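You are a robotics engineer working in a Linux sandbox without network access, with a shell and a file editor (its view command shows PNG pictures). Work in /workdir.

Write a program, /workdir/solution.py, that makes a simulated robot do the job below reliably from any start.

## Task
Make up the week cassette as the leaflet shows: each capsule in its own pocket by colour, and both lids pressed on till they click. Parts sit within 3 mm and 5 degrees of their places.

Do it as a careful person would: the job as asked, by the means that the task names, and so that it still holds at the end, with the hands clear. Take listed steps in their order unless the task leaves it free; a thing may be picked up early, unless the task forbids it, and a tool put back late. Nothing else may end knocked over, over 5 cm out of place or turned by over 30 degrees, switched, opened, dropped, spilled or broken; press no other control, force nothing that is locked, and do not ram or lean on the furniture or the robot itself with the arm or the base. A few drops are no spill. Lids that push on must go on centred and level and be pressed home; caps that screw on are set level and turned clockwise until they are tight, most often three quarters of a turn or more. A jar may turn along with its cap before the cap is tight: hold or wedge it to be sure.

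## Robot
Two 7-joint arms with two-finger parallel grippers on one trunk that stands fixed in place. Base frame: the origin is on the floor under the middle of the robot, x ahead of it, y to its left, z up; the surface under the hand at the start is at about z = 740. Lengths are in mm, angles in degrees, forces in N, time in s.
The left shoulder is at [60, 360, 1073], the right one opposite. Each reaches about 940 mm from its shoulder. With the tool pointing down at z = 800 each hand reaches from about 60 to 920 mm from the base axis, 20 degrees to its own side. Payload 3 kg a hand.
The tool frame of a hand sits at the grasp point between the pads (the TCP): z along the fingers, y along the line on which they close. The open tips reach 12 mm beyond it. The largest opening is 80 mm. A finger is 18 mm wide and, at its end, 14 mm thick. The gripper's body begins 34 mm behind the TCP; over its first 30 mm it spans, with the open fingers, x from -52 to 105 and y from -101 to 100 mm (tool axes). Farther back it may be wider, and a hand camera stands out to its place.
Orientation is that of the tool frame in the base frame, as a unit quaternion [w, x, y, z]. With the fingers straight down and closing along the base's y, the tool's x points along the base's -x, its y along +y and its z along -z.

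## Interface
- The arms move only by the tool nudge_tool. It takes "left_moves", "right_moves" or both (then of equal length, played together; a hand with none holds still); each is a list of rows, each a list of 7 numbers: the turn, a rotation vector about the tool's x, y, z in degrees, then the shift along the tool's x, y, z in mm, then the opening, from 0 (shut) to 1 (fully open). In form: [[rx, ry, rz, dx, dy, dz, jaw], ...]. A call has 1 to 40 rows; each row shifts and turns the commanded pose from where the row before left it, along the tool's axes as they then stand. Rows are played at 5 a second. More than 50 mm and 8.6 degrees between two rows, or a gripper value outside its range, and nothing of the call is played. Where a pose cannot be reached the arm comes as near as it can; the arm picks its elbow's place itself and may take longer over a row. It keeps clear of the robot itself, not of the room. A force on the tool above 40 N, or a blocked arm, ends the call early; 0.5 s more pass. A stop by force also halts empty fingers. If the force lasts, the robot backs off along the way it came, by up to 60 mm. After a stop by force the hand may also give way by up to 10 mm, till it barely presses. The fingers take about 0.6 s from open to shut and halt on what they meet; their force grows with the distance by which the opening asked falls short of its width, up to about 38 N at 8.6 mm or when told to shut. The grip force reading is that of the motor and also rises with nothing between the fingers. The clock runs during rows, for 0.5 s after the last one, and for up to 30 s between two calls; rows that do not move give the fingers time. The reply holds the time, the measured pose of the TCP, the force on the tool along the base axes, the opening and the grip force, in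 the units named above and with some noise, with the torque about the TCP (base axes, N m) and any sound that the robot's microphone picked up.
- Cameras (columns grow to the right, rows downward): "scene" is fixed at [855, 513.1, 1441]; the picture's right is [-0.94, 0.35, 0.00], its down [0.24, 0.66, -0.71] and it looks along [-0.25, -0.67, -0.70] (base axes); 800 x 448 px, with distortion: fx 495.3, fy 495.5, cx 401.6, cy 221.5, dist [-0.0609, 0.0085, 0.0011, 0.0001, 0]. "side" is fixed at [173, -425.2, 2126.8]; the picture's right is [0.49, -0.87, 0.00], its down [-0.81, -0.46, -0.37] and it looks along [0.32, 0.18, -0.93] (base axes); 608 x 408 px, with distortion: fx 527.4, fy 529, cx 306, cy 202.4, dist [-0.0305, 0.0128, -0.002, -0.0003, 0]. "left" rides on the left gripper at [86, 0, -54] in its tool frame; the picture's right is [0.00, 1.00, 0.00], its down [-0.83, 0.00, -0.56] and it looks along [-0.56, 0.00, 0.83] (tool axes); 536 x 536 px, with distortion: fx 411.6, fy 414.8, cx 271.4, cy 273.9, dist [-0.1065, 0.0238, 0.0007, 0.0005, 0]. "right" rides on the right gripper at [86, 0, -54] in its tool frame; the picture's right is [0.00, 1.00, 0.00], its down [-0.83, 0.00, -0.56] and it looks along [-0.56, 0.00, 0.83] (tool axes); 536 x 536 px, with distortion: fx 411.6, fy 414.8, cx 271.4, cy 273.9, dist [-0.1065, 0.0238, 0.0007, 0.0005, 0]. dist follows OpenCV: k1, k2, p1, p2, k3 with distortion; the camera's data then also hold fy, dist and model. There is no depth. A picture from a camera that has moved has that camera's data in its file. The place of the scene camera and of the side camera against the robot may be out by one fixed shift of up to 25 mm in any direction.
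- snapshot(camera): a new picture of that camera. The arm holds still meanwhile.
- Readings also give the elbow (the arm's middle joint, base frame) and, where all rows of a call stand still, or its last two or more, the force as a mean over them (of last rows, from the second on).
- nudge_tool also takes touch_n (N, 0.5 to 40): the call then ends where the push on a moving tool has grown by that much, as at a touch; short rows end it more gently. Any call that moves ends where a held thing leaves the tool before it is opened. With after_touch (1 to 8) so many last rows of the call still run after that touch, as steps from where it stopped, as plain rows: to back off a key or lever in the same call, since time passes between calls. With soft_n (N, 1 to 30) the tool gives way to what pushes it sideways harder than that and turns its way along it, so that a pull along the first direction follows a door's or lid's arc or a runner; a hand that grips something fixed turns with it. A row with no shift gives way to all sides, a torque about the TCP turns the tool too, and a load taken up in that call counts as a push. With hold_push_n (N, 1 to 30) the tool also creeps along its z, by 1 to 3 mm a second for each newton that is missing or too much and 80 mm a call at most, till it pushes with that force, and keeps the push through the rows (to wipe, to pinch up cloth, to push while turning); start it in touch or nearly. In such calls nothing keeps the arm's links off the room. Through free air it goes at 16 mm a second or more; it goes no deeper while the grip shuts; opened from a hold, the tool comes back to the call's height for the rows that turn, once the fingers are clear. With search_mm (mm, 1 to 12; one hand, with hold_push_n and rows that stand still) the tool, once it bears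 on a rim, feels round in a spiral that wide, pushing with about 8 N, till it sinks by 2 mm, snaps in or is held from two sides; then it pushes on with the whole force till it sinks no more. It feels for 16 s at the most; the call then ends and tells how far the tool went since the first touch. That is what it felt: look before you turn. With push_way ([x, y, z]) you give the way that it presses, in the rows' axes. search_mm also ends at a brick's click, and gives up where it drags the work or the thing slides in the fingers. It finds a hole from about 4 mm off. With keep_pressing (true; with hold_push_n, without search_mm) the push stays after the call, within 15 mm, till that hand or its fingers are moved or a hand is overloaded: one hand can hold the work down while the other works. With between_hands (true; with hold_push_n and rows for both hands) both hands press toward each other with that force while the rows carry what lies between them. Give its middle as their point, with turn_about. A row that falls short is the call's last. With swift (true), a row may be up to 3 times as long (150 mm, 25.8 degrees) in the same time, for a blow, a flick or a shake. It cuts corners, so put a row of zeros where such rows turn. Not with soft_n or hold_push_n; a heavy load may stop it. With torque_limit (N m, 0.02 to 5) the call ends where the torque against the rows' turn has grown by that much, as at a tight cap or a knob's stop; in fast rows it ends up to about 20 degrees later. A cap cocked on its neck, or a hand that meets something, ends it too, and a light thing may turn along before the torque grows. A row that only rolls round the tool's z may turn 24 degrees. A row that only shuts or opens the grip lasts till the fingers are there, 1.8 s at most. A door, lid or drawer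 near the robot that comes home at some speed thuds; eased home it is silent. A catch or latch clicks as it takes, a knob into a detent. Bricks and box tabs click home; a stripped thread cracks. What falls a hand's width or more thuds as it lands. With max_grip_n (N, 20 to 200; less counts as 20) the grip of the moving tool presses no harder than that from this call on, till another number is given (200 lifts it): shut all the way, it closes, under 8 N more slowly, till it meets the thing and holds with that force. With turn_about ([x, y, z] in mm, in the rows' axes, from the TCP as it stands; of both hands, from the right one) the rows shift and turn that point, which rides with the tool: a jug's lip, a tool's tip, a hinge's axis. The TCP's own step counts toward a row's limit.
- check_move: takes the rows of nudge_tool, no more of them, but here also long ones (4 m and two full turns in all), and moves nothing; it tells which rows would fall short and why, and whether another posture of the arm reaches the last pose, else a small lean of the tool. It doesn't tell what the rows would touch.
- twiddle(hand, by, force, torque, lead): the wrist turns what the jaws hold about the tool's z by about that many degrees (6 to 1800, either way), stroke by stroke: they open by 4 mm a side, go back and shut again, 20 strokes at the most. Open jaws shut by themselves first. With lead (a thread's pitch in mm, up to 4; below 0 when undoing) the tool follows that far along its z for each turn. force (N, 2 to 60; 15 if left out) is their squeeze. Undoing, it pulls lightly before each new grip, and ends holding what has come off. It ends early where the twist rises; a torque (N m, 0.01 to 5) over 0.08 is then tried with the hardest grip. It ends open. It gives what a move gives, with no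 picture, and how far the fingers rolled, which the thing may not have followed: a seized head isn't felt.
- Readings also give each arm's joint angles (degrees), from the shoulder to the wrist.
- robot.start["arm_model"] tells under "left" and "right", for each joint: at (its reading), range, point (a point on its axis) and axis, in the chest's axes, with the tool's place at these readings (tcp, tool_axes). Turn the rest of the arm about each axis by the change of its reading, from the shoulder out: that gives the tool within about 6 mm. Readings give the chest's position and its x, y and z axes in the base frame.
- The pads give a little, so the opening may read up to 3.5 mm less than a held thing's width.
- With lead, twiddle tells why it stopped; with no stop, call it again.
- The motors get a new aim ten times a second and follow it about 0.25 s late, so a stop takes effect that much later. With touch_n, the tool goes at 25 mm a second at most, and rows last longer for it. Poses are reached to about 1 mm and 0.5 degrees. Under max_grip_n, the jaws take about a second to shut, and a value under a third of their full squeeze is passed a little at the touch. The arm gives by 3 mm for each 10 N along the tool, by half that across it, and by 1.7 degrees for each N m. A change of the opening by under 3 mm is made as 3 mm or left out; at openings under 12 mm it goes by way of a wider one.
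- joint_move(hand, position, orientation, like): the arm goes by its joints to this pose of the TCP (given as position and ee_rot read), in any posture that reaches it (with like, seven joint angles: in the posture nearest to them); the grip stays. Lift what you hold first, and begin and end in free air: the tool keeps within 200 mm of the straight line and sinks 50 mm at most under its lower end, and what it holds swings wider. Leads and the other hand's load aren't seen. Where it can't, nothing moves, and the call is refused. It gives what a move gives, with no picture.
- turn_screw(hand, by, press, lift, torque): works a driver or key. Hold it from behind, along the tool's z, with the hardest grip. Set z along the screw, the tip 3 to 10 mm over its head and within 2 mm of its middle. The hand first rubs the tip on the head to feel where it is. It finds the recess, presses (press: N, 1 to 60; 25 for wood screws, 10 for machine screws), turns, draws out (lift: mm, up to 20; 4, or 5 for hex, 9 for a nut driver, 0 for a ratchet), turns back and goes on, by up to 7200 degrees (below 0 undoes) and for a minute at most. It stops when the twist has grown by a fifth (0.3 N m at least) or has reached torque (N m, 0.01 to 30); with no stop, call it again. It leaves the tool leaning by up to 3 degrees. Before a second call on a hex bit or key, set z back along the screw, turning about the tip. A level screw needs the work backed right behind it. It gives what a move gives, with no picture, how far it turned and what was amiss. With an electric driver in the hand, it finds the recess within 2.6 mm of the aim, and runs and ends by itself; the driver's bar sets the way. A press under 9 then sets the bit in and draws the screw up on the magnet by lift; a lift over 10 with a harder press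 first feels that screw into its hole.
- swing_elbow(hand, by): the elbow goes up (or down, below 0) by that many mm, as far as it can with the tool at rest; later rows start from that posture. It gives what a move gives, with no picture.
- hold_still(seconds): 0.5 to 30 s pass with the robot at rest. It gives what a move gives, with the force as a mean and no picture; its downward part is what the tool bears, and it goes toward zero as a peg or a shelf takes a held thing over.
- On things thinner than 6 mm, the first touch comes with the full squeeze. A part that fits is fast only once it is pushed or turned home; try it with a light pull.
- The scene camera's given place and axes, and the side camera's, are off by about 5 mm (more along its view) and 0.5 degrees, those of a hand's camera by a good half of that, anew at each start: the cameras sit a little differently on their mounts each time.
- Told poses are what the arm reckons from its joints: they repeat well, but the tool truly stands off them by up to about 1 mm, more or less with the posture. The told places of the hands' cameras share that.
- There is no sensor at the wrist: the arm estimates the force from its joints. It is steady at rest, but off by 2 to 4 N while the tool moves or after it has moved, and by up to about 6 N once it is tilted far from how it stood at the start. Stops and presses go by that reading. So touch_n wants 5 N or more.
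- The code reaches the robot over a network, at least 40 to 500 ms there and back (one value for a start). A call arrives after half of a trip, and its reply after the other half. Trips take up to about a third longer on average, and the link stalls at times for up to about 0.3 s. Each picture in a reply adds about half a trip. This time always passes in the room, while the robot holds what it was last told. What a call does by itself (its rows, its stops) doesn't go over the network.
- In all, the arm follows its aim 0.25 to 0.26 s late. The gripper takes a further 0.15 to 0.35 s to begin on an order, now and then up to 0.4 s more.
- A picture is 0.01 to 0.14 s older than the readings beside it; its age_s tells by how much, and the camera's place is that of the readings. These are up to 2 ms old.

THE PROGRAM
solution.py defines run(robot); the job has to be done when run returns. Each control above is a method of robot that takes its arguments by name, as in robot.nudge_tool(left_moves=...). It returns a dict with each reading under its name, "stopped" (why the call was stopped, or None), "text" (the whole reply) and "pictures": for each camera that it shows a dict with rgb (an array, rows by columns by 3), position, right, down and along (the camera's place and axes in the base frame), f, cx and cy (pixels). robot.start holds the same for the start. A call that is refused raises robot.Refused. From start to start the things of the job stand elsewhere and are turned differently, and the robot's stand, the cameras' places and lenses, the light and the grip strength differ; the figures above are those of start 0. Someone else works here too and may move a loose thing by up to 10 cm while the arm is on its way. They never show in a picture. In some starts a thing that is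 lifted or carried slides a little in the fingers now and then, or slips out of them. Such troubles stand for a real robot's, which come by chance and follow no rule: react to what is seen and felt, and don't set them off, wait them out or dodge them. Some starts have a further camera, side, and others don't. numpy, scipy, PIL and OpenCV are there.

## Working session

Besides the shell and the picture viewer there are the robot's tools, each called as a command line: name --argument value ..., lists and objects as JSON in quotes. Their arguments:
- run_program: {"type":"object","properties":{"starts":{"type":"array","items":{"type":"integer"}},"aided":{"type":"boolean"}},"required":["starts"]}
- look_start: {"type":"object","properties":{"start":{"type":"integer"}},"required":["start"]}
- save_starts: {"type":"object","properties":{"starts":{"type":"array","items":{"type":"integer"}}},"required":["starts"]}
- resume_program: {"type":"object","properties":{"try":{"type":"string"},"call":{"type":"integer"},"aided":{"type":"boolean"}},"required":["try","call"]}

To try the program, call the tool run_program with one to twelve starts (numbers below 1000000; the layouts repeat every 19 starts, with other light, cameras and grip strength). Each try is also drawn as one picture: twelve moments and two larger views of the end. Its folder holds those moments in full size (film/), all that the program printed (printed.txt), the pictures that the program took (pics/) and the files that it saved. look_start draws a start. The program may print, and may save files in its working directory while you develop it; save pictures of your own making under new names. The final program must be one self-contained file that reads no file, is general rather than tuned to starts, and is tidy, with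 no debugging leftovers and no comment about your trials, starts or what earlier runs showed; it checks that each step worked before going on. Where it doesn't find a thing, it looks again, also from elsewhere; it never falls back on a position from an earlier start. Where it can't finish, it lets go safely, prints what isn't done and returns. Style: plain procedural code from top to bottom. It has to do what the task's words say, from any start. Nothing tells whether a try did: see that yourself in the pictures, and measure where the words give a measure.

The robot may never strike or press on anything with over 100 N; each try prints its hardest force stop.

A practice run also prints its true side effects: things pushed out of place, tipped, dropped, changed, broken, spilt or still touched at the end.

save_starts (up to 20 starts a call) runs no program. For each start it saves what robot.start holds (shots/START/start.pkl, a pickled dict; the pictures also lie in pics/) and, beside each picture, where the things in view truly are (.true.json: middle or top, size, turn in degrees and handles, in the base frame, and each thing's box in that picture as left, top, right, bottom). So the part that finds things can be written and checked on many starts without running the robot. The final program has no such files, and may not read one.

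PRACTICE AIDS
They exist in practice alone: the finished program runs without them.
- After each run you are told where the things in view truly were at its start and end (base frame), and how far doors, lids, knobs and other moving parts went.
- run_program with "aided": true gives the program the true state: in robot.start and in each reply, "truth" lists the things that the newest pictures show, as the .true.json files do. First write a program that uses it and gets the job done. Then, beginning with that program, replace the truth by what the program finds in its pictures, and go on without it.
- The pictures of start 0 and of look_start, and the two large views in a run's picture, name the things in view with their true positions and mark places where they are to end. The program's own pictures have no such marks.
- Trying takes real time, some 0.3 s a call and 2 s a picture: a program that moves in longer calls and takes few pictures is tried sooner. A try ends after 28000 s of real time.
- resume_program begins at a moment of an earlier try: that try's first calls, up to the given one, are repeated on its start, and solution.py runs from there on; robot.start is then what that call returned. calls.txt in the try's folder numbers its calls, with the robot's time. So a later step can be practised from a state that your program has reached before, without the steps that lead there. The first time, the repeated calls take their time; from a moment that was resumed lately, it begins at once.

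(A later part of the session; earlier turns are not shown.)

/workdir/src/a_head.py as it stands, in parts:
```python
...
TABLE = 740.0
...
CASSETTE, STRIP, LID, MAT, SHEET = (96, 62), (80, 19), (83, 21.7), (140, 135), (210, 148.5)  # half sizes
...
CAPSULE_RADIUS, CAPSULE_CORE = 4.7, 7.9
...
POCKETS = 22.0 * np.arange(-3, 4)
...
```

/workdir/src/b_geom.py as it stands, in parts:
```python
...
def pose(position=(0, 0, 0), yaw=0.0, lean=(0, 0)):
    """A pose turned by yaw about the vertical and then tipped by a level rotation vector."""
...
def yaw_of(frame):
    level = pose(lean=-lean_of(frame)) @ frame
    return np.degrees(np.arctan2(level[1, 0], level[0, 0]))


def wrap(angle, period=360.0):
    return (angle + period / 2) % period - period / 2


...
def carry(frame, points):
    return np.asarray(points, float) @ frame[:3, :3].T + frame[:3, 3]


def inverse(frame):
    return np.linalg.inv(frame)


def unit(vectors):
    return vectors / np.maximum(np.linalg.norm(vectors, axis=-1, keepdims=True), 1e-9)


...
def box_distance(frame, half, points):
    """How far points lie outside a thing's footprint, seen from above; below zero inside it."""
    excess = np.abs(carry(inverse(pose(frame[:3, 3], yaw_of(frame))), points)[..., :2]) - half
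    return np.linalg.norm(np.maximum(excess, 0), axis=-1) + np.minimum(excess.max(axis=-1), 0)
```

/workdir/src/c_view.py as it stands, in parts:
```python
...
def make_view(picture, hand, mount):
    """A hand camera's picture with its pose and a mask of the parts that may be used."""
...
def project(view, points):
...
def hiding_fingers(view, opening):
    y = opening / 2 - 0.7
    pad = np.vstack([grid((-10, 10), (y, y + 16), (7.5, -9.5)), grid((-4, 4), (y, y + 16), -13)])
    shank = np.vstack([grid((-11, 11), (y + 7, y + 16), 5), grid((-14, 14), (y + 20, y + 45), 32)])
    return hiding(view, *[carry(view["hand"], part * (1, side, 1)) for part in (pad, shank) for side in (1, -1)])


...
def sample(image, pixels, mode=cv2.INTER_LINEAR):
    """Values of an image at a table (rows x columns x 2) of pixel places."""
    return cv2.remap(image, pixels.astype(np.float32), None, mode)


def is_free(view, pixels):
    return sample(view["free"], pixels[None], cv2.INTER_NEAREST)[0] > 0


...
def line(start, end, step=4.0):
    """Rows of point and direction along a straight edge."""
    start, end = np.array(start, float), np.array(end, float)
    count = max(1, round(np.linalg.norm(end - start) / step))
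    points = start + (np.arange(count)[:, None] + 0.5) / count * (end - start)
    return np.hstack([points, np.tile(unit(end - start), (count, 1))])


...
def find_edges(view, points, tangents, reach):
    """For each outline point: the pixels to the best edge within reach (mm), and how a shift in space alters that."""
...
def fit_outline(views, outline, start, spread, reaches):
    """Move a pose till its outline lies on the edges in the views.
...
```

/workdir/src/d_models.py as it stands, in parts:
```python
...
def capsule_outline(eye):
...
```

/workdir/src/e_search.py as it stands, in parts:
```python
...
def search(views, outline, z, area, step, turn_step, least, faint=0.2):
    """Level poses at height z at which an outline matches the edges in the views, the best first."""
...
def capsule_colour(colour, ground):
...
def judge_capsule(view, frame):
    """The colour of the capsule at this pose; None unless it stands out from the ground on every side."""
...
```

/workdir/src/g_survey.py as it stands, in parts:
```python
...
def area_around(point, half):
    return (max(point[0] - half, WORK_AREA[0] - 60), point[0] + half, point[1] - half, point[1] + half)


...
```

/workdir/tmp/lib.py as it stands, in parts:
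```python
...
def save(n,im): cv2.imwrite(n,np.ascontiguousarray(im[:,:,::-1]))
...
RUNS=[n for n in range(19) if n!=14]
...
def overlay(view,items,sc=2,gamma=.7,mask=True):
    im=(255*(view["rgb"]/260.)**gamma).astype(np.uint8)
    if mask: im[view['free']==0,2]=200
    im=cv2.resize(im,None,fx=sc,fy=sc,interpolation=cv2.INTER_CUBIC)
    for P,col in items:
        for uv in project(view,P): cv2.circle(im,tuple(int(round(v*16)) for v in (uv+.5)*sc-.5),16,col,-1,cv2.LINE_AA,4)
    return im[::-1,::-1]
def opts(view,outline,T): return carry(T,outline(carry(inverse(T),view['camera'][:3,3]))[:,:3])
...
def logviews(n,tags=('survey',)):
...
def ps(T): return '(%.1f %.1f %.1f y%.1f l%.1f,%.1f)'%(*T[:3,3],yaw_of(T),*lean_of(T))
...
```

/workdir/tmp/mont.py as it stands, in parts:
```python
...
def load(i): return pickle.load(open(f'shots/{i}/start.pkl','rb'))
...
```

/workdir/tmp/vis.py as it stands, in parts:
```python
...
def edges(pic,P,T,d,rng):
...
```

```bash
cd /workdir && tail -c +9000 runs/007_start3/printed.txt | cut -c1-200
cat >> tmp/lib.py <<'EOF'
def loadviews(run):
    out={}
    f=open(glob.glob(f'/workdir/runs/{run}*/views.pkl')[0],'rb')
    while True:
        try: e=pickle.load(f)
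        except EOFError: break
        out[e['n']]=e
    return out
def mkview(e):
    pic=dict(e['pic'],rgb=cv2.imdecode(e['png'],cv2.IMREAD_COLOR))
    v=make_view(pic,e['H'],e['state']['mount'][e['hand']])
    return dict(hiding_fingers(v,e['width']),whole=v['free'])
EOF
cat > tmp/t1.py <<'EOF'
exec(open('/workdir/tmp/lib.py').read())
E=loadviews('007')
ims=[]
for n in (32,37,38,57):
    v=mkview(E[n]); ims.append(overlay(v,[],1))
    eye=v['camera'][:3,3]; middle=eye+v['camera'][:3,2]*(TABLE-eye[2])/v['camera'][2,2]
    area=area_around(middle,.85*(eye[2]-TABLE))
    print(n,ps(v['hand']),np.round(area))
    for g in search([v],capsule_outline,TABLE+7,area,1.,15,.3)[:12]:
        f,s,_=fit_outline([v],capsule_outline,g,(3,3,.1,.01,.1,15),(3,2,1.5))
        print('   ',ps(f),round(s,2),judge_capsule(v,f))
save('tmp/o.png',np.vstack([np.hstack(ims[:2]),np.hstack(ims[2:])]))
EOF
python3 tmp/t1.py
```

```text
l-0.2,0.1) 0.95 0.46 T[642 -176 747 y-100 t0]
  in hand (-0.8 0.1 -8.6 y0.7 l0.3,-4.9) 1.0
   #77 cassette (641.9 -176.6 754.8 y-100.2 l-0.2,0.1) 0.93 0.58 T[642 -176 747 y-100 t0]
  pocket morning 6 [160. 145. 118.] [156. 126.  55.] white (0.6 -0.6 -6.0 y-1.1 l-0.0,-0.5) 1.0 T[660 -247 758 y169 t0]
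=== pocket evening 0 594.4
   #78    #79 capsule right black (622.3 -5.2 748.5 y83.0 l1.0,-0.1) 1.0 T[655 86 749 y133 t0]
  grasp (0.2 0.0 8.6 y0.0 l-0.0,1.0) open 18.4 depth 3.8
  held (0.1 -0.4 -9.1 y-0.1 l0.2,-1.0) 8.9
   #80 cassette (642.1 -176.7 754.6 y-100.2 l-0.2,-0.1) 1.0 0.48 T[642 -176 747 y-100 t0]
  in hand (0.1 0.1 -9.1 y0.4 l0.2,-1.7) 0.98
   #81 cassette (642.2 -176.6 755.0 y-100.1 l-0.3,-0.2) 0.97 0.75 T[642 -176 747 y-100 t0]
  pocket evening 0 [45. 40. 34.] [ 96. 113. 128.] black (-0.1 -0.6 -6.0 y-0.2 l0.0,0.3) 1.0 T[682 -117 758 y-10 t32]
=== pocket evening 1 625.6
   #82    #83 capsule left white (759.3 70.5 752.0 y7.0 l-0.1,0.6) 0.91 T[760 70 749 y7 t0]
  grasp (-0.1 -0.0 8.4 y0.0 l0.0,-0.6) open 18.4 depth 4.0
settle 0.41 0.34
  held (-0.2 0.4 -8.5 y-0.2 l-0.1,0.4) 8.9
   #84 cassette (641.5 -176.1 754.2 y-100.6 l-0.2,0.1) 0.98 0.55 T[642 -176 747 y-100 t0]
  in hand (-2.1 0.1 -8.7 y-0.5 l-0.1,-0.4) 1.0
   #85 cassette (641.6 -176.2 754.5 y-100.5 l-0.2,0.0) 0.97 0.8 T[642 -176 747 y-100 t0]
  pocket evening 1 [129. 113.  95.] [70. 80. 91.] white (0.5 -0.2 -6.0 y-0.3 l-0.0,-1.1) 0.92 T[620 -128 758 y-10 t3]
=== pocket evening 2 664.0
   #86    #87 capsule left black (655.1 85.3 749.7 y132.3 l-0.1,-0.1) 1.0 T[655 86 749 y133 t0]
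  grasp (-0.0 -0.0 8.6 y180.0 l0.0,-0.1) open 18.4 depth 3.8
  held (0.1 -0.2 -8.6 y180.0 l-0.1,-0.3) 8.9
   #88 cassette (641.5 -176.5 754.2 y-100.7 l-0.2,0.1) 0.93 0.63 T[642 -176 747 y-100 t0]
  in hand (-0.7 0.1 -8.6 y-0.2 l-0.1,-0.4) 0.98
   #89 cassette (641.6 -176.0 754.6 y-100.5 l-0.2,0.1) 0.95 0.89 T[642 -176 747 y-100 t0]
  pocket evening 2 [36. 31. 25.] [73. 83. 94.] black (-0.2 0.3 -6.0 y0.2 l-0.0,0.4) 1.0 T[615 -149 758 y169 t3]
=== pocket evening 3 689.4
   #90    #91 capsule left red (724.5 67.4 749.1 y121.2 l-0.4,-0.3) 1.0 T[724 69 749 y-59 t0]
  grasp (-0.1 0.0 8.6 y180.0 l-0.0,-0.5) open 18.4 depth 3.8
  held (0.1 -0.1 -8.5 y179.8 l-0.2,-0.3) 8.9
   #92 cassette (641.3 -176.1 754.7 y-100.6 l-0.1,0.2) 0.93 0.68 T[642 -176 747 y-100 t0]
  in hand (-0.4 0.1 -8.5 y-0.1 l-0.2,-0.9) 0.92
   #93 cassette (642.0 -176.3 754.5 y-100.5 l-0.3,0.1) 0.93 0.93 T[642 -176 747 y-100 t0]
  pocket evening 3 [82. 32. 30.] [76. 86. 96.] red (0.4 -0.0 -6.0 y-0.7 l-0.0,-0.4) 1.0 T[612 -171 758 y-11 t0]
=== pocket evening 4 719.1
   #94    #95 capsule left black (639.8 119.4 749.3 y173.5 l0.0,0.4) 1.0 T[640 119 749 y-7 t0]
  grasp (0.1 -0.0 8.6 y-180.0 l0.0,0.4) open 18.4 depth 3.8
settle 1.14 0.26
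  held (-0.1 -0.2 -8.4 y-180.0 l-0.1,0.2) 8.9
   #96 cassette (641.4 -176.1 754.8 y-100.5 l-0.1,0.2) 0.98 0.64 T[642 -176 747 y-100 t0]
  in hand (0.8 0.2 -8.3 y0.5 l-0.1,-2.2) 0.98
   #97 cassette (641.5 -176.2 754.7 y-100.6 l-0.1,0.2) 0.94 0.89 T[642 -176 747 y-100 t0]
  pocket evening 4 [35. 30. 24.] [72. 81. 90.] black (0.6 -0.4 -6.0 y4.8 l0.0,0.1) 0.92 T[608 -191 758 y-11 t6]
=== pocket evening 5 749.7
   #98    #99    #100    #101    #102    #103    #104    #105    #106 parts (642.7 -176.6 754.6 y-100.1 l-0.1,-0.2) mat (668.8 93.4 748.0 y0.2 l-0.0,0.0) (777.6 -509.9 753.0 y88.4 l-0.0,1.7) (706.5 -5
capsules bla[639 169] gre[488 112]
   #107 capsule not there (487.6 112.5 744.7 y166.4 l-0.0,-0.0)
   #108    #109    #110    #111    #112    #113    #114    #115    #116 parts (642.2 -177.7 755.0 y-100.2 l-0.2,0.0) mat (668.6 92.5 747.9 y0.3 l0.0,0.0) (777.0 -510.1 753.0 y88.7 l0.2,1.1) (706.9 -50
capsules bla[639 168] gre[485 112]
   #117 capsule not there (485.2 112.4 744.7 y166.3 l0.0,0.0)
   #118    #119    #120    #121    #122    #123    #124    #125    #126 parts (642.5 -175.7 754.7 y-100.1 l-0.0,-0.1) mat (668.8 94.4 747.9 y0.2 l-0.0,0.0) (778.5 -507.0 751.6 y88.1 l-1.0,1.1) (706.8 
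capsules bla[638 169] gre[486 114]
   #127 capsule not there (485.6 114.0 744.7 y166.9 l0.0,0.0)
=== pocket evening 6 933.2
   #128    #129 capsule right black (636.1 169.4 748.3 y-6.0 l0.3,2.3) 1.0 T[639 169 749 y-7 t0]
  grasp (-0.3 -0.0 8.6 y180.0 l0.0,-2.3) open 18.4 depth 3.8
  held (-0.3 -0.1 -9.1 y180.0 l0.3,-2.3) 8.9
   #130 cassette (641.9 -176.1 754.6 y-100.1 l-0.1,-0.1) 0.99 0.43 T[642 -176 747 y-100 t0]
  in hand (-1.5 -0.0 -9.3 y-0.1 l0.3,-2.0) 0.98
   #131 cassette (642.2 -177.0 754.9 y-100.2 l-0.3,-0.2) 0.94 0.68 T[642 -176 747 y-100 t0]
  pocket evening 6 [47. 42. 34.] [ 92. 108. 120.] black (-0.2 0.0 -6.0 y1.4 l-0.0,0.1) 0.98 T[600 -235 758 y170 t1]
Not done: evening pocket 6, the lids
32 (724.1 69.0 827.7 y120.9 l-0.3,0.5) [598. 840. -40. 202.]
    (759.3 118.8 747.0 y-5.3 l0.0,0.0) 0.92 black
    (721.8 71.2 747.0 y121.0 l0.0,0.0) 1.0 None
    (654.1 85.8 747.0 y131.5 l0.0,0.0) 0.85 black
    (757.8 72.5 747.0 y9.4 l-0.0,0.0) 0.82 white
    (757.5 123.9 747.0 y-4.9 l0.0,0.0) 0.82 white
    (699.2 118.9 747.0 y7.1 l-0.0,-0.0) 0.92 black
    (682.7 152.2 747.0 y26.2 l-0.0,0.0) 0.9 red
    (696.7 122.9 747.0 y6.2 l-0.0,0.0) 0.92 None
    (637.7 170.0 747.0 y-8.0 l0.0,0.0) 0.78 black
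    (634.3 174.9 747.0 y-4.0 l0.0,0.0) 0.98 black
    (631.2 170.0 747.0 y130.6 l-0.0,-0.0) 0.7 None
    (680.1 158.5 747.0 y4.2 l-0.0,0.0) 0.68 None
37 (488.0 112.1 825.5 y167.3 l0.1,0.3) [358. 595.  -2. 236.]
    (485.4 112.7 747.0 y166.6 l-0.0,-0.0) 1.0 None
    (538.0 151.8 747.0 y90.3 l0.0,-0.0) 0.5 None
    (537.8 177.8 747.0 y90.8 l0.0,0.0) 0.42 None
    (528.1 185.9 747.0 y89.9 l0.0,-0.0) 0.55 None
38 (577.5 116.8 828.0 y172.9 l-0.1,0.5) [443. 684.   0. 241.]
    (575.8 119.0 747.0 y1.0 l-0.0,0.0) 1.0 None
    (599.0 200.8 747.0 y82.8 l0.0,-0.0) 1.0 green
    (637.1 170.7 747.0 y-6.5 l0.0,0.0) 0.98 None
    (488.6 112.1 747.0 y164.0 l-0.0,-0.0) 0.65 green
    (637.4 119.5 747.0 y-6.6 l0.0,0.0) 1.0 black
    (601.9 196.9 747.0 y76.9 l-0.0,0.0) 0.75 green
    (484.9 113.1 747.0 y168.6 l-0.0,-0.0) 1.0 None
    (652.5 86.2 747.0 y132.8 l0.0,0.0) 1.0 None
    (540.9 77.6 747.0 y90.2 l0.0,0.0) 0.4 None
    (539.8 207.0 747.0 y88.9 l-0.0,-0.0) 0.4 None
    (533.2 20.7 747.0 y90.9 l0.0,-0.0) 0.46 None
    (549.4 216.2 747.0 y0.9 l0.0,-0.0) 0.42 None
57 (487.7 111.7 824.8 y166.6 l0.0,0.3) [359. 595.  -2. 235.]
    (485.1 112.9 747.0 y166.8 l-0.0,-0.0) 1.0 None
    (537.9 152.2 747.0 y90.3 l0.0,-0.0) 0.5 None
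    (529.1 31.2 747.0 y90.5 l-0.0,-0.0) 0.65 None
    (537.6 178.5 747.0 y90.3 l0.0,-0.0) 0.48 None
    (577.3 119.2 747.0 y-0.6 l-0.0,-0.0) 1.0 None
```

View /workdir/tmp/o.png

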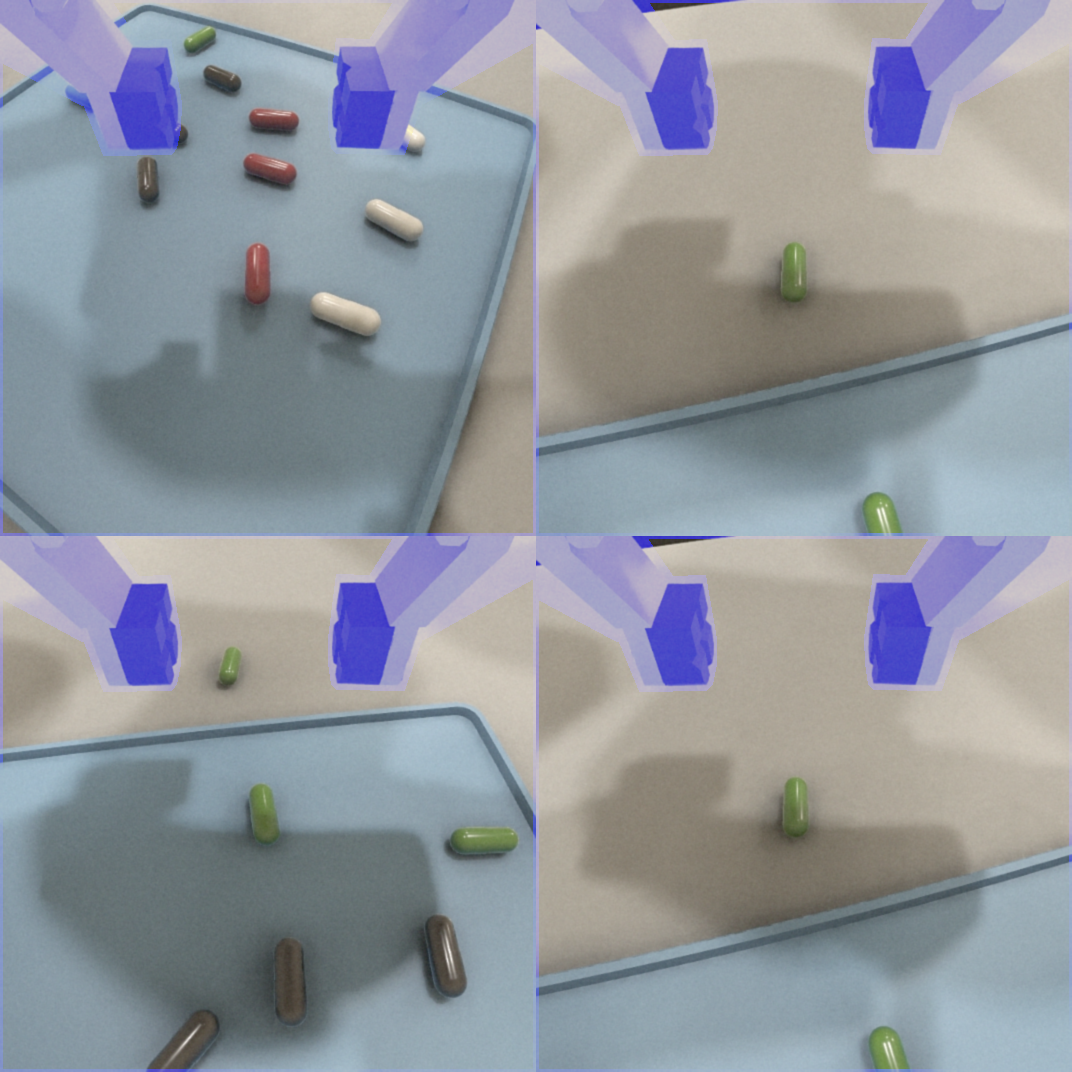

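```bash
cd /workdir && cat > tmp/ds.py <<'EOF'
exec(open('/workdir/tmp/lib.py').read())
def cands(v):
    eye=v['camera'][:3,3]; middle=eye+v['camera'][:3,2]*(TABLE-eye[2])/v['camera'][2,2]
    area=area_around(middle,.85*(eye[2]-TABLE)); out=[]
    for g in search([v],capsule_outline,TABLE+7,area,1.,15,.4)[:40]:
        f,s,_=fit_outline([v],capsule_outline,g,(3,3,.1,.01,.1,15),(3,2,1.5))
        if s<.4: continue
        rim=capsule_outline(carry(inverse(f),eye))[:,:3]; axis=np.clip(rim,-CAPSULE_CORE,CAPSULE_CORE)*(1,0,0)
        px={k:project(v,carry(f,axis+k*(rim-axis))) for k in (0.3,0.6,1.5,2.0)}
        if not is_free(v,px[1.5]).all(): continue
        out.append(dict(f=f,share=s,eye=eye,col={k:sample(v['rgb'],p[None])[0] for k,p in px.items()}))
    return out
def label(c,caps):
    f,eye=c['f'],c['eye']; best=(99,None)
    for t in caps:
        p=np.array(t['centre'],float); q=eye+(p-eye)*(747-eye[2])/(p[2]-eye[2])
        d=np.linalg.norm(q[:2]-f[:2,3])+abs(wrap(t['yaw']-yaw_of(f),180))/10
        if d<best[0]: best=(d,t)
    return best
if __name__=='__main__':
    D=[]
    for n in RUNS:
        V,T=logviews(n); caps=[t for t in T if 'capsule' in t['name']]
        for i,v in enumerate(V):
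            for c in cands(v):
                c['d'],c['t']=label(c,caps); c['src']=(n,i); D.append(c)
    E=loadviews('007')
    for n,e in E.items():
        caps=[t for t in e['truth'] if 'capsule' in t['name']]
        if e['width']<30 or not caps: continue
        v=mkview(e)
        for c in cands(v):
            c['d'],c['t']=label(c,caps); c['src']=('007',n); D.append(c)
    pickle.dump(D,open('tmp/ds.pkl','wb')); print(len(D)); print(D[0]['t'])
EOF
time python3 tmp/ds.py; python3 -c "
import pickle
B=pickle.load(open('/workdir/tmp/big.pkl','rb')); print(B[3].keys() if isinstance(B[3],dict) else type(B[3]))"
```

```text
4858
{'name': 'moringa capsule', 'centre': [584.0, 172.0, 749.0], 'size': [25.0, 10.0, 10.0], 'yaw': 109.0, 'tilt': 0, 'foot_top_z': [744.0, 754.0]}
dict_keys(['C', 'S', 'L', 'T', 'M', 'sheet'])
real	1m12.704s
user	1m12.717s
sys	0m0.608s
```

```bash
cd /workdir && cat > tmp/t2.py <<'EOF'
exec(open('/workdir/tmp/lib.py').read())
import collections
D=pickle.load(open('tmp/ds.pkl','rb')); B=pickle.load(open('tmp/big.pkl','rb'))
print(collections.Counter(c['t']['name'] for c in D if c['d']<4))
def masked(c):
    n=c['src'][0]; b=B[3 if n=='007' else n]; p=c['f'][:3,3]
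    if carry(inverse(b['sheet']),p)[2]<5: return True
    th=[(b['C'],CASSETTE)]+[(s,(88,19)) for s in (b['S'].values() if isinstance(b['S'],dict) else b['S'])]+[(l,LID) for l in b['L']]
    return any(box_distance(f,h,p)<2 for f,h in th)
D=[c for c in D if not masked(c)]
pickle.dump(D,open('tmp/ds2.pkl','wb'))
print(len(D))
for name in set(c['t']['name'] for c in D):
    P=[c for c in D if c['d']<4 and c['t']['name']==name and c['share']>.5]
    X=np.array([[*(np.log(np.median(c['col'][.6],0))),*np.log(np.median(c['col'][1.5],0))] for c in P])
    F=np.column_stack([X[:,0]-X[:,1],X[:,0]-X[:,2],2*X[:,1]-X[:,0]-X[:,2],X[:,:3].mean(1)-X[:,3:].mean(1),X[:,3]-X[:,5],[c['share'] for c in P]])
    print(name,len(P)); print(np.percentile(F,[0,2,10,50,90,98,100],axis=0).T)
EOF
python3 tmp/t2.py
```

```text
Counter({'moringa capsule': 246, 'black seed capsule': 240, 'beetroot capsule': 238, 'calcium capsule': 184})
1546Traceback (most recent call last):
  File "/workdir/tmp/t2.py", line 13, in <module>
    for name in set(c['t']['name'] for c in D):
                ~~~^^^^^^^^^^^^^^^^^^^^^^^^^^^
  File "/workdir/tmp/t2.py", line 13, in <genexpr>
    for name in set(c['t']['name'] for c in D):
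                    ~~~~~~^^^^^^^^
TypeError: 'NoneType' object is not subscriptable
```

```bash
cd /workdir && sed -i "s/for name in set(c\['t'\]\['name'\] for c in D):/for name in set(c['t']['name'] for c in D if c['t']):/" tmp/t2.py && python3 tmp/t2.py
```

```text
Counter({'moringa capsule': 246, 'black seed capsule': 240, 'beetroot capsule': 238, 'calcium capsule': 184})
1546
black seed capsule 231
[[-0.14 -0.1  -0.05  0.03  0.12  0.13  0.15]
 [-0.24 -0.14 -0.06  0.09  0.24  0.29  0.32]
 [-0.13 -0.04 -0.02  0.03  0.08  0.11  0.12]
 [-1.19 -1.09 -1.03 -0.88 -0.7  -0.54 -0.27]
 [-0.53 -0.52 -0.47 -0.36 -0.26 -0.21  0.06]
 [ 0.68  0.7   0.78  1.    1.    1.    1.  ]]
beetroot capsule 216
[[ 0.25  0.41  0.63  0.78  0.93  0.99  1.03]
 [ 0.17  0.35  0.55  0.73  0.91  0.96  1.01]
 [-1.17 -1.05 -1.   -0.83 -0.69 -0.41 -0.24]
 [-1.02 -0.72 -0.62 -0.46 -0.3  -0.15  0.01]
 [-0.51 -0.49 -0.46 -0.36 -0.24 -0.2  -0.03]
 [ 0.68  0.7   0.82  0.97  1.    1.    1.  ]]
moringa capsule 230
[[-0.45 -0.43 -0.4  -0.32 -0.24 -0.17 -0.1 ]
 [-0.05  0.12  0.24  0.39  0.53  0.6   0.62]
 [ 0.28  0.58  0.89  1.04  1.15  1.21  1.24]
 [-0.82 -0.63 -0.56 -0.4  -0.28 -0.16 -0.1 ]
 [-0.52 -0.47 -0.43 -0.25  0.17  0.2   0.22]
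 [ 0.6   0.68  0.8   1.    1.    1.    1.  ]]
calcium capsule 164
[[-0.07 -0.03 -0.01  0.05  0.1   0.12  0.13]
 [-0.05  0.    0.03  0.14  0.25  0.31  0.32]
 [ 0.    0.01  0.02  0.05  0.09  0.1   0.1 ]
 [-0.45  0.09  0.38  0.55  0.67  0.76  0.98]
 [-0.51 -0.5  -0.47 -0.36 -0.25 -0.21 -0.19]
 [ 0.53  0.71  0.85  0.97  1.    1.    1.  ]]
```

```bash
cd /workdir && cat > tmp/t3.py <<'EOF'
exec(open('/workdir/tmp/lib.py').read())
import collections
D=pickle.load(open('tmp/ds2.pkl','rb'))
NAME={'moringa capsule':'green','black seed capsule':'black','beetroot capsule':'red','calcium capsule':'white'}
W=np.array([[.25,.25,.25],[1,0,-1],[-.5,1,-.5]])
def feat(c):
    inside,outside=c['col'][.6],c['col'][1.5]
    colour,ground=np.median(inside,0),np.median(outside,0)
    d=np.linalg.norm(np.log(outside/colour)@W.T,axis=1).reshape(4,-1)
    parts=np.r_[np.median(d[:2],1),np.median(d[2:,2:-2],1)]
    ins=np.linalg.norm(np.log(inside/colour)@W.T,axis=1).reshape(4,-1)
    c['parts']=parts; c['all']=np.median(d); c['ins']=np.median(ins,1).max(); c['colour']=capsule_colour(colour,ground); c['lum']=np.log(colour.mean()/ground.mean())
    c['rel']=np.log(colour/ground)@W.T
    c['steep']=unit(c['eye']-c['f'][:3,3])[2]; c['dist']=np.linalg.norm(c['eye']-c['f'][:3,3])
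for c in D: feat(c)
# hidden black
for n in set(c['src'][0] for c in D):
    P=[c for c in D if c['src'][0]==n and c['d']>7 and c['colour']=='black' and c['parts'].min()>.4 and c['share']>.85]
    if P:
        X=np.array([c['f'][:2,3] for c in P]); k=np.argmax([(np.linalg.norm(X-x,axis=1)<5).sum() for x in X])
        for c in D:
            if c['src'][0]==n and np.linalg.norm(c['f'][:2,3]-X[k])<7: c['d']=5; c['hid']=1
pos=[c for c in D if c['d']<3.5 and c['share']>.5]; neg=[c for c in D if c['d']>7 and c['share']>.5 and c['colour']]
print(len(pos),len(neg))
for nm,S in [(k,[c for c in pos if NAME[c['t']['name']]==k]) for k in NAME.values()]+[('neg '+k,[c for c in neg if c['colour']==k]) for k in NAME.values()]:
    if not S: continue
    F=np.array([[c['all'],c['parts'].min(),c['parts'].min()/c['all'],c['ins']/c['all'],c['share']] for c in S])
    print(nm,len(S),collections.Counter(c['colour'] for c in S)); print(np.percentile(F,[0,2,10,50,90,98,100],axis=0).T)
pickle.dump(D,open('tmp/ds3.pkl','wb'))
EOF
python3 tmp/t3.py
```

```text
829 416
green 225 Counter({'green': 224, 'black': 1})
[[0.38 0.51 0.61 0.83 0.98 1.02 1.08]
 [0.26 0.45 0.55 0.78 0.94 1.   1.06]
 [0.4  0.76 0.84 0.95 0.98 0.99 0.99]
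 [0.08 0.1  0.12 0.21 0.43 0.75 1.37]
 [0.6  0.69 0.82 1.   1.   1.   1.  ]]
black 229 Counter({'black': 229})
[[0.51 0.62 0.69 0.81 0.89 0.93 1.  ]
 [0.32 0.39 0.5  0.66 0.79 0.84 0.88]
 [0.44 0.51 0.63 0.83 0.95 0.97 0.99]
 [0.08 0.11 0.15 0.26 0.4  0.53 0.88]
 [0.68 0.7  0.78 1.   1.   1.   1.  ]]
red 215 Counter({'red': 211, 'black': 4})
[[0.68 0.91 1.08 1.24 1.36 1.43 1.47]
 [0.45 0.82 1.05 1.19 1.33 1.4  1.45]
 [0.66 0.81 0.93 0.97 0.99 0.99 1.  ]
 [0.06 0.07 0.1  0.16 0.26 0.64 0.85]
 [0.68 0.7  0.82 0.97 1.   1.   1.  ]]
white 160 Counter({'white': 159, 'black': 1})
[[0.4  0.54 0.58 0.66 0.72 0.75 0.89]
 [0.27 0.5  0.53 0.6  0.66 0.69 0.71]
 [0.69 0.81 0.86 0.93 0.98 0.99 0.99]
 [0.03 0.05 0.1  0.19 0.45 0.72 2.05]
 [0.57 0.8  0.85 0.97 1.   1.   1.  ]]
neg green 2 Counter({'green': 2})
[[0.43 0.43 0.43 0.44 0.44 0.44 0.44]
 [0.23 0.24 0.25 0.32 0.39 0.4  0.4 ]
 [0.54 0.55 0.58 0.73 0.88 0.91 0.91]
 [0.19 0.21 0.28 0.65 1.02 1.1  1.11]
 [0.53 0.53 0.54 0.61 0.68 0.7  0.7 ]]
neg black 334 Counter({'black': 334})
[[0.2  0.24 0.29 0.51 0.65 0.71 0.77]
 [0.05 0.07 0.09 0.16 0.26 0.39 0.69]
 [0.11 0.16 0.2  0.33 0.66 0.89 0.94]
 [0.13 0.17 0.21 0.33 1.   2.42 2.89]
 [0.53 0.53 0.53 0.68 0.8  0.85 0.95]]
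neg white 80 Counter({'white': 80})
[[0.12 0.13 0.16 0.43 0.67 0.74 0.83]
 [0.02 0.03 0.06 0.1  0.17 0.32 0.34]
 [0.06 0.1  0.13 0.28 0.7  0.84 0.88]
 [0.1  0.11 0.17 0.41 1.58 2.45 3.07]
 [0.51 0.53 0.53 0.65 0.8  0.84 0.97]]
```

```bash
cd /workdir && cat > tmp/t4.py <<'EOF'
exec(open('/workdir/tmp/lib.py').read())
import collections
D=pickle.load(open('tmp/ds3.pkl','rb'))
NAME={'moringa capsule':'green','black seed capsule':'black','beetroot capsule':'red','calcium capsule':'white'}
for lo,k,ki,sh in [(.1,.45,.6,.6),(.1,.5,.6,.6),(.1,.5,.5,.6),(.1,.45,.6,.7),(.2,.45,.6,.6),(.1,.4,.7,.6)]:
    def ok(c):
        return c['colour'] and c['share']>sh and c['parts'].min()>max(lo,k*c['all']) and c['ins']<ki*c['all'] and (c['colour']!='black' or c['lum']<-.45)
    G=collections.defaultdict(list)
    for c in D:
        if ok(c): G[c['src']].append(c)
    acc=[]
    for s,L in G.items():
        L.sort(key=lambda c:-c['share']*(c['parts'].min()-c['ins'])); K=[]
        for c in L:
            if all(np.linalg.norm(c['f'][:2,3]-o['f'][:2,3])>9 for o in K): K.append(c)
        acc+=K
    tp=[c for c in acc if c['d']<3.5 and NAME[c['t']['name']]==c['colour']]; fp=[c for c in acc if not c.get('hid') and not(c['d']<3.5 and NAME[c['t']['name']]==c['colour'])]
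    allpos=set((c['src'],tuple(c['t']['centre'])) for c in D if c['d']<3.5); got=set((c['src'],tuple(c['t']['centre'])) for c in tp)
    miss=[c for c in D if c['d']<3.5 and (c['src'],tuple(c['t']['centre'])) not in got]
    print(lo,k,ki,sh,'tp',len(tp),'of',len(allpos),'fp',len(fp),'steep misses',len([c for c in miss if c['steep']>.77]))
    if (lo,k,ki,sh)==(.1,.45,.6,.6):
        for c in fp+[None]+[c for c in miss if c['steep']>.77]:
            if c is None: print('miss'); continue
            print('  ',c['src'],c['colour'],c['f'][:2,3].round(),'d%.1f'%c['d'],c['t'] and c['t']['name'][:5],'sh%.2f'%c['share'],c['parts'],'all%.2f ins%.2f lum%.2f st%.2f'%(c['all'],c['ins'],c['lum'],c['steep']))
EOF
python3 tmp/t4.py
```

```text
0.1 0.45 0.6 0.6 tp 795 of 817 fp 17 steep misses 7
   (0, 7) red [715. 103.] d3.7 beetr sh0.97 [1.17 1.17 1.18 1.16] all1.17 ins0.25 lum-0.50 st0.63
   (5, 1) black [702.  83.] d99.0 None sh0.65 [0.94 0.72 0.69 0.7 ] all0.74 ins0.26 lum-0.94 st0.83
   (5, 5) white [ 595. -344.] d99.0 None sh0.65 [0.24 1.15 0.21 0.19] all0.36 ins0.15 lum-0.12 st0.98
   (5, 6) white [702.  82.] d99.0 None sh0.97 [0.7  0.18 0.4  0.38] all0.39 ins0.09 lum-0.17 st0.91
   (5, 7) black [703.  82.] d99.0 None sh0.75 [0.32 0.49 0.58 0.46] all0.48 ins0.20 lum-0.62 st0.65
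   (8, 8) black [ 518. -275.] d99.0 None sh0.78 [0.83 0.39 0.2  0.34] all0.40 ins0.19 lum-0.51 st0.91
   (9, 4) black [ 831. -593.] d99.0 None sh0.72 [0.63 0.52 0.27 0.28] all0.53 ins0.27 lum-0.70 st0.79
   (10, 0) white [744. 270.] d4.7 calci sh0.65 [0.76 0.57 0.65 0.55] all0.61 ins0.18 lum0.55 st0.64
   (12, 0) green [496. 456.] d99.0 None sh0.70 [0.52 0.33 0.51 0.23] all0.43 ins0.08 lum0.15 st0.79
   (12, 0) black [547. 444.] d99.0 None sh0.70 [0.39 0.46 0.21 0.35] all0.39 ins0.23 lum-0.45 st0.77
   (12, 4) white [ 541. -604.] d99.0 None sh0.82 [0.19 1.3  0.17 0.18] all0.37 ins0.08 lum-0.05 st0.96
   (18, 4) black [ 853. -574.] d99.0 None sh0.65 [0.53 0.61 0.27 0.26] all0.53 ins0.32 lum-0.70 st0.77
   (18, 4) black [ 853. -540.] d99.0 None sh0.72 [0.59 0.68 0.28 0.27] all0.60 ins0.35 lum-0.79 st0.77
   ('007', 58) black [638. 119.] d3.8 black sh0.75 [0.7  0.6  0.51 0.39] all0.62 ins0.34 lum-0.56 st0.69
   ('007', 66) white [665.  41.] d3.6 calci sh0.93 [0.71 0.59 0.58 0.88] all0.61 ins0.10 lum0.49 st0.84
   ('007', 74) white [674.  30.] d3.7 calci sh0.90 [0.71 0.58 0.58 0.89] all0.60 ins0.12 lum0.48 st0.84
   ('007', 74) black [650.  89.] d3.6 black sh1.00 [0.68 0.67 0.74 0.4 ] all0.67 ins0.25 lum-0.69 st0.70
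miss
   (1, 0) green [403. 121.] d1.5 morin sh0.60 [0.58 0.57 0.58 0.61] all0.58 ins0.14 lum-0.26 st0.90
   (9, 7) green [438. 123.] d3.0 morin sh0.78 [0.37 0.31 0.44 0.44] all0.40 ins0.27 lum-0.42 st0.89
   (12, 1) green [552.  97.] d3.1 morin sh0.65 [0.28 0.7  0.7  0.7 ] all0.69 ins0.53 lum-0.57 st0.85
   (16, 0) green [468.  67.] d3.2 morin sh0.68 [0.37 0.29 0.41 0.44] all0.38 ins0.31 lum-0.26 st0.80
   ('007', 28) green [500.  13.] d0.8 morin sh1.00 [0.68 0.61 0.74 0.53] all0.65 ins0.48 lum-0.44 st0.85
   ('007', 38) black [637. 120.] d2.3 black sh1.00 [0.51 0.46 0.55 0.55] all0.51 ins0.10 lum-0.27 st0.98
   ('007', 117) green [485. 113.] d1.8 morin sh0.97 [0.59 0.66 0.82 0.48] all0.62 ins0.38 lum-0.25 st0.85
0.1 0.5 0.6 0.6 tp 792 of 817 fp 13 steep misses 9
0.1 0.5 0.5 0.6 tp 778 of 817 fp 10 steep misses 19
0.1 0.45 0.6 0.7 tp 783 of 817 fp 11 steep misses 14
0.2 0.45 0.6 0.6 tp 795 of 817 fp 14 steep misses 7
0.1 0.4 0.7 0.6 tp 801 of 817 fp 46 steep misses 5
```

```bash
cd /workdir && cat > tmp/t4.py <<'EOF'
exec(open('/workdir/tmp/lib.py').read())
import collections
D=pickle.load(open('tmp/ds3.pkl','rb'))
NAME={'moringa capsule':'green','black seed capsule':'black','beetroot capsule':'red','calcium capsule':'white'}
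W=np.array([[.25,.25,.25],[1,0,-1],[-.5,1,-.5]])
for c in D:
    inside=c['col'][.6]; c['ins2']=np.median(np.linalg.norm(np.log(inside/np.median(inside,0))@W.T,axis=1))
for P in [(.1,.4,.6,.6),(.1,.45,.6,.6),(.1,.4,.5,.7),(.1,.4,.6,.74),(.1,.35,.6,.74),(.1,.4,.4,.74),(.1,.4,1,.74)]:
    lo,k,ki,sh=P
    def ok(c):
        return c['colour'] and c['share']>sh and c['parts'].min()>max(lo,k*c['parts'].max(),c['ins2']/ki)
    G=collections.defaultdict(list)
    for c in D:
        if ok(c): G[c['src']].append(c)
    acc=[]
    for s,L in G.items():
        L.sort(key=lambda c:-c['share']*(c['parts'].min()-c['ins2'])); K=[]
        for c in L:
            if all(np.linalg.norm(c['f'][:2,3]-o['f'][:2,3])>9 for o in K): K.append(c)
        acc+=K
    tp=[c for c in acc if c['d']<4.9 and NAME[c['t']['name']]==c['colour']]; fp=[c for c in acc if not c.get('hid') and not(c['d']<4.9 and NAME[c['t']['name']]==c['colour'])]
    allpos=set((c['src'],tuple(c['t']['centre'])) for c in D if c['d']<3.5); got=set((c['src'],tuple(c['t']['centre'])) for c in tp)
    miss=[c for c in D if c['d']<3.5 and (c['src'],tuple(c['t']['centre'])) not in got]
    print(P,'tp',len(tp),'of',len(allpos),'fp',len(fp),'steep misses',len([c for c in miss if c['steep']>.77]))
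    if P==(.1,.4,.6,.6):
        for c in fp+[None]+[c for c in miss if c['steep']>.77]:
            if c is None: print('miss'); continue
            print('  ',c['src'],c['colour'],c['f'][:2,3].round(),'d%.1f'%c['d'],c['t'] and c['t']['name'][:5],'sh%.2f'%c['share'],c['parts'],'all%.2f ins%.2f lum%.2f st%.2f'%(c['all'],c['ins2'],c['lum'],c['steep']))
EOF
python3 tmp/t4.py
```

```text
(0.1, 0.4, 0.6, 0.6) tp 809 of 817 fp 22 steep misses 5
   (5, 1) black [702.  83.] d99.0 None sh0.65 [0.94 0.72 0.69 0.7 ] all0.74 ins0.12 lum-0.94 st0.83
   (5, 2) black [702.  82.] d99.0 None sh0.93 [0.41 0.23 0.27 0.22] all0.28 ins0.07 lum-0.26 st0.91
   (5, 7) black [703.  82.] d99.0 None sh0.75 [0.32 0.49 0.58 0.46] all0.48 ins0.07 lum-0.62 st0.65
   (5, 8) black [ 722. -241.] d99.0 None sh0.75 [0.57 0.25 0.27 0.24] all0.26 ins0.14 lum-0.27 st0.65
   (5, 8) black [ 725. -280.] d99.0 None sh0.72 [0.54 0.23 0.22 0.26] all0.24 ins0.12 lum-0.26 st0.65
   (5, 8) black [ 729. -339.] d99.0 None sh0.68 [0.59 0.24 0.25 0.26] all0.27 ins0.13 lum-0.29 st0.64
   (11, 4) black [ 857. -544.] d99.0 None sh0.72 [0.55 0.66 0.27 0.29] all0.55 ins0.13 lum-0.74 st0.77
   (11, 4) black [ 857. -528.] d99.0 None sh0.70 [0.56 0.66 0.27 0.27] all0.56 ins0.13 lum-0.75 st0.76
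   (11, 4) black [ 858. -473.] d99.0 None sh0.70 [0.67 0.65 0.27 0.27] all0.63 ins0.14 lum-0.85 st0.75
   (11, 4) black [ 858. -462.] d99.0 None sh0.70 [0.53 0.63 0.28 0.25] all0.53 ins0.14 lum-0.71 st0.74
   (12, 0) green [496. 456.] d99.0 None sh0.70 [0.52 0.33 0.51 0.23] all0.43 ins0.05 lum0.15 st0.79
   (15, 5) black [ 825. -400.] d99.0 None sh0.75 [0.73 0.56 0.3  0.32] all0.60 ins0.13 lum-0.80 st0.77
   (18, 4) black [ 853. -540.] d99.0 None sh0.72 [0.59 0.68 0.28 0.27] all0.60 ins0.13 lum-0.79 st0.77
   (18, 4) black [ 853. -556.] d99.0 None sh0.70 [0.54 0.64 0.28 0.27] all0.54 ins0.15 lum-0.73 st0.77
   (18, 4) black [ 853. -574.] d99.0 None sh0.65 [0.53 0.61 0.27 0.26] all0.53 ins0.15 lum-0.70 st0.77
   ('007', 20) black [656. -43.] d99.0 None sh0.70 [0.69 0.75 0.44 0.4 ] all0.70 ins0.14 lum-0.78 st0.57
   ('007', 20) black [702. -44.] d99.0 None sh0.68 [0.66 0.73 0.4  0.45] all0.67 ins0.20 lum-0.75 st0.57
   ('007', 20) black [674. -43.] d99.0 None sh0.68 [0.66 0.71 0.42 0.35] all0.66 ins0.18 lum-0.73 st0.57
   ('007', 27) black [649. -44.] d99.0 None sh0.70 [0.72 0.77 0.38 0.39] all0.73 ins0.19 lum-0.82 st0.58
   ('007', 27) black [664. -44.] d99.0 None sh0.65 [0.71 0.76 0.39 0.47] all0.71 ins0.21 lum-0.80 st0.58
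   ('007', 32) red [680. 158.] d6.2 beetr sh0.68 [1.28 1.12 1.26 1.2 ] all1.26 ins0.53 lum-0.69 st0.60
   ('007', 71) black [762.  61.] d12.0 calci sh0.85 [0.48 0.31 0.34 0.26] all0.34 ins0.11 lum-0.41 st0.74
miss
   (1, 0) green [403. 121.] d1.5 morin sh0.60 [0.58 0.57 0.58 0.61] all0.58 ins0.08 lum-0.26 st0.90
   (9, 7) green [438. 123.] d3.0 morin sh0.78 [0.37 0.31 0.44 0.44] all0.40 ins0.23 lum-0.42 st0.89
   (12, 1) green [552.  97.] d3.1 morin sh0.65 [0.28 0.7  0.7  0.7 ] all0.69 ins0.37 lum-0.57 st0.85
   (16, 0) green [468.  67.] d3.2 morin sh0.68 [0.37 0.29 0.41 0.44] all0.38 ins0.23 lum-0.26 st0.80
   ('007', 33) black [639. 168.] d1.7 black sh0.88 [0.43 0.89 0.86 0.98] all0.87 ins0.35 lum-1.00 st0.91
(0.1, 0.45, 0.6, 0.6) tp 808 of 817 fp 11 steep misses 5
(0.1, 0.4, 0.5, 0.7) tp 795 of 817 fp 6 steep misses 13
(0.1, 0.4, 0.6, 0.74) tp 788 of 817 fp 6 steep misses 15
(0.1, 0.35, 0.6, 0.74) tp 789 of 817 fp 11 steep misses 15
(0.1, 0.4, 0.4, 0.74) tp 773 of 817 fp 2 steep misses 26
(0.1, 0.4, 1, 0.74) tp 794 of 817 fp 9 steep misses 13
```

```bash
cd /workdir && cat > tmp/t5.py <<'EOF'
exec(open('/workdir/tmp/lib.py').read())
V,T=logviews(5); ims=[]
for i in (1,2,6,7):
    ims.append(overlay(V[i],[(pose((702,82,747))[None,:3,3]+[[0,20,0],[0,-20,0]],(255,0,0))],1))
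save('tmp/o.png',np.vstack([np.hstack(ims[:2]),np.hstack(ims[2:])]))
EOF
python3 tmp/t5.py
```

```text
(no output)
```

View /workdir/tmp/o.png

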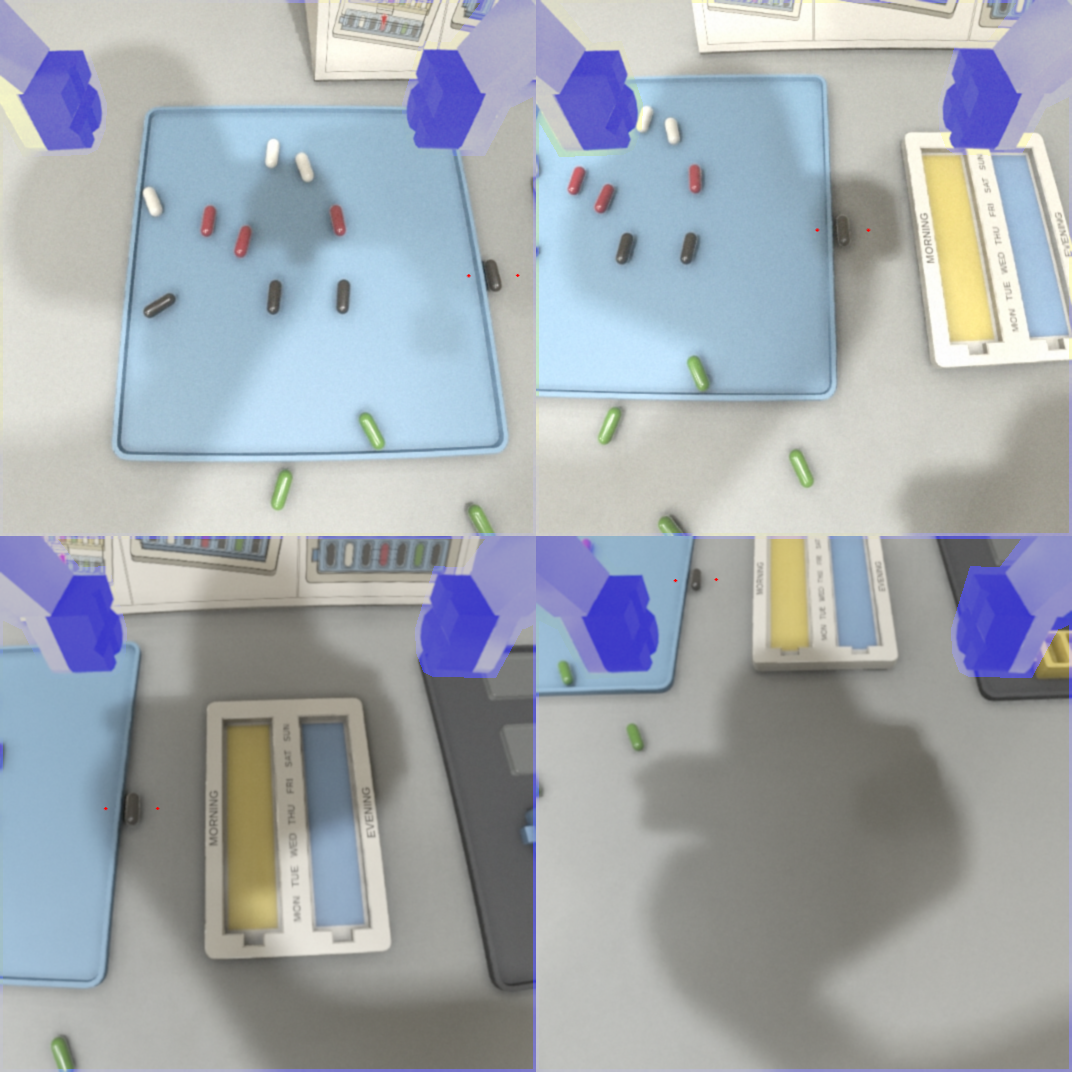

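```bash
cd /workdir && cat > tmp/t6.py <<'EOF'
exec(open('/workdir/tmp/lib.py').read())
E=loadviews('007')
S=pose((440.2,-373.3,758.3),88.4)
def resid(v,T,edges):
    off,slope,seen,found=find_edges(v,carry(T,edges[:,:3]),edges[:,3:]@T[:3,:3].T,2.5)
    sl=slope@T[:3,0]
    return off/sl,found
for n in (12,13,14,15,16,17):
    v=mkview(E[n]); T=S if n<16 else v['hand']@pose((-2.1,0,-5),180)
    loc=carry(inverse(T),v['camera'][:3,3]); sg=-np.sign(loc[0])
    out=[]
    for x in POCKETS[::int(sg)]:
        for s in (-1,1):
            r,f=resid(v,T,line((x+s*sg*8.4,-10,0),(x+s*sg*8.4,10,0),2))
            out.append(np.median(r[f])*sg if f.sum()>3 else np.nan)
    print(n,loc.round(),'near',np.array(out[::2]),'far',np.array(out[1::2]))
ims=[]
for n in (13,15,17):
    v=mkview(E[n]); T=S if n<16 else v['hand']@pose((-2.1,0,-5),180)
    it=[(opts(v,strip_outline,T),(255,0,0))]
    if n==17: it.append((opts(v,cassette_outline,pose((643.5,-175.7,754.8),-99.7)),(0,255,0)))
    ims.append(overlay(v,it,2)[:,236:836] if n<17 else overlay(v,it,2)[:,100:950])
save('tmp/o.png',np.hstack(ims))
EOF
python3 tmp/t6.py
```

```text
12 [-128.   -3.  154.] near [1.73 1.31 1.45 1.62 1.82 2.01 2.42] far [1.38 1.51 1.72 1.89 2.02 2.09 2.51]
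13 [-93.  -2. 100.] near [2.38 1.5  1.28 1.52 1.71 2.12 2.35] far [1.27 1.36 1.55 1.77 2.02 2.21 2.69]
14 [129.   3. 154.] near [1.85 1.68 1.84 2.04 2.35 2.58 3.13] far [ 1.12 -0.96 -0.03 -0.42  2.05  2.8   3.04]
15 [93.  3. 99.] near [1.21 1.48 1.48 1.7  2.02 2.44 2.89] far [ 1.41  1.63  0.97 -1.86 -1.57  0.42  3.22]
16 [81.  2. 60.] near [0.09 0.23 0.34 0.45 0.43 0.48 0.32] far [0.3  0.47 0.54 0.54 0.51 0.36  nan]
17 [81.  2. 60.] near [0.1  0.23 0.34 0.41 0.45 0.5  0.33] far [0.32 0.48 0.37 0.55 0.5  0.37  nan]
```

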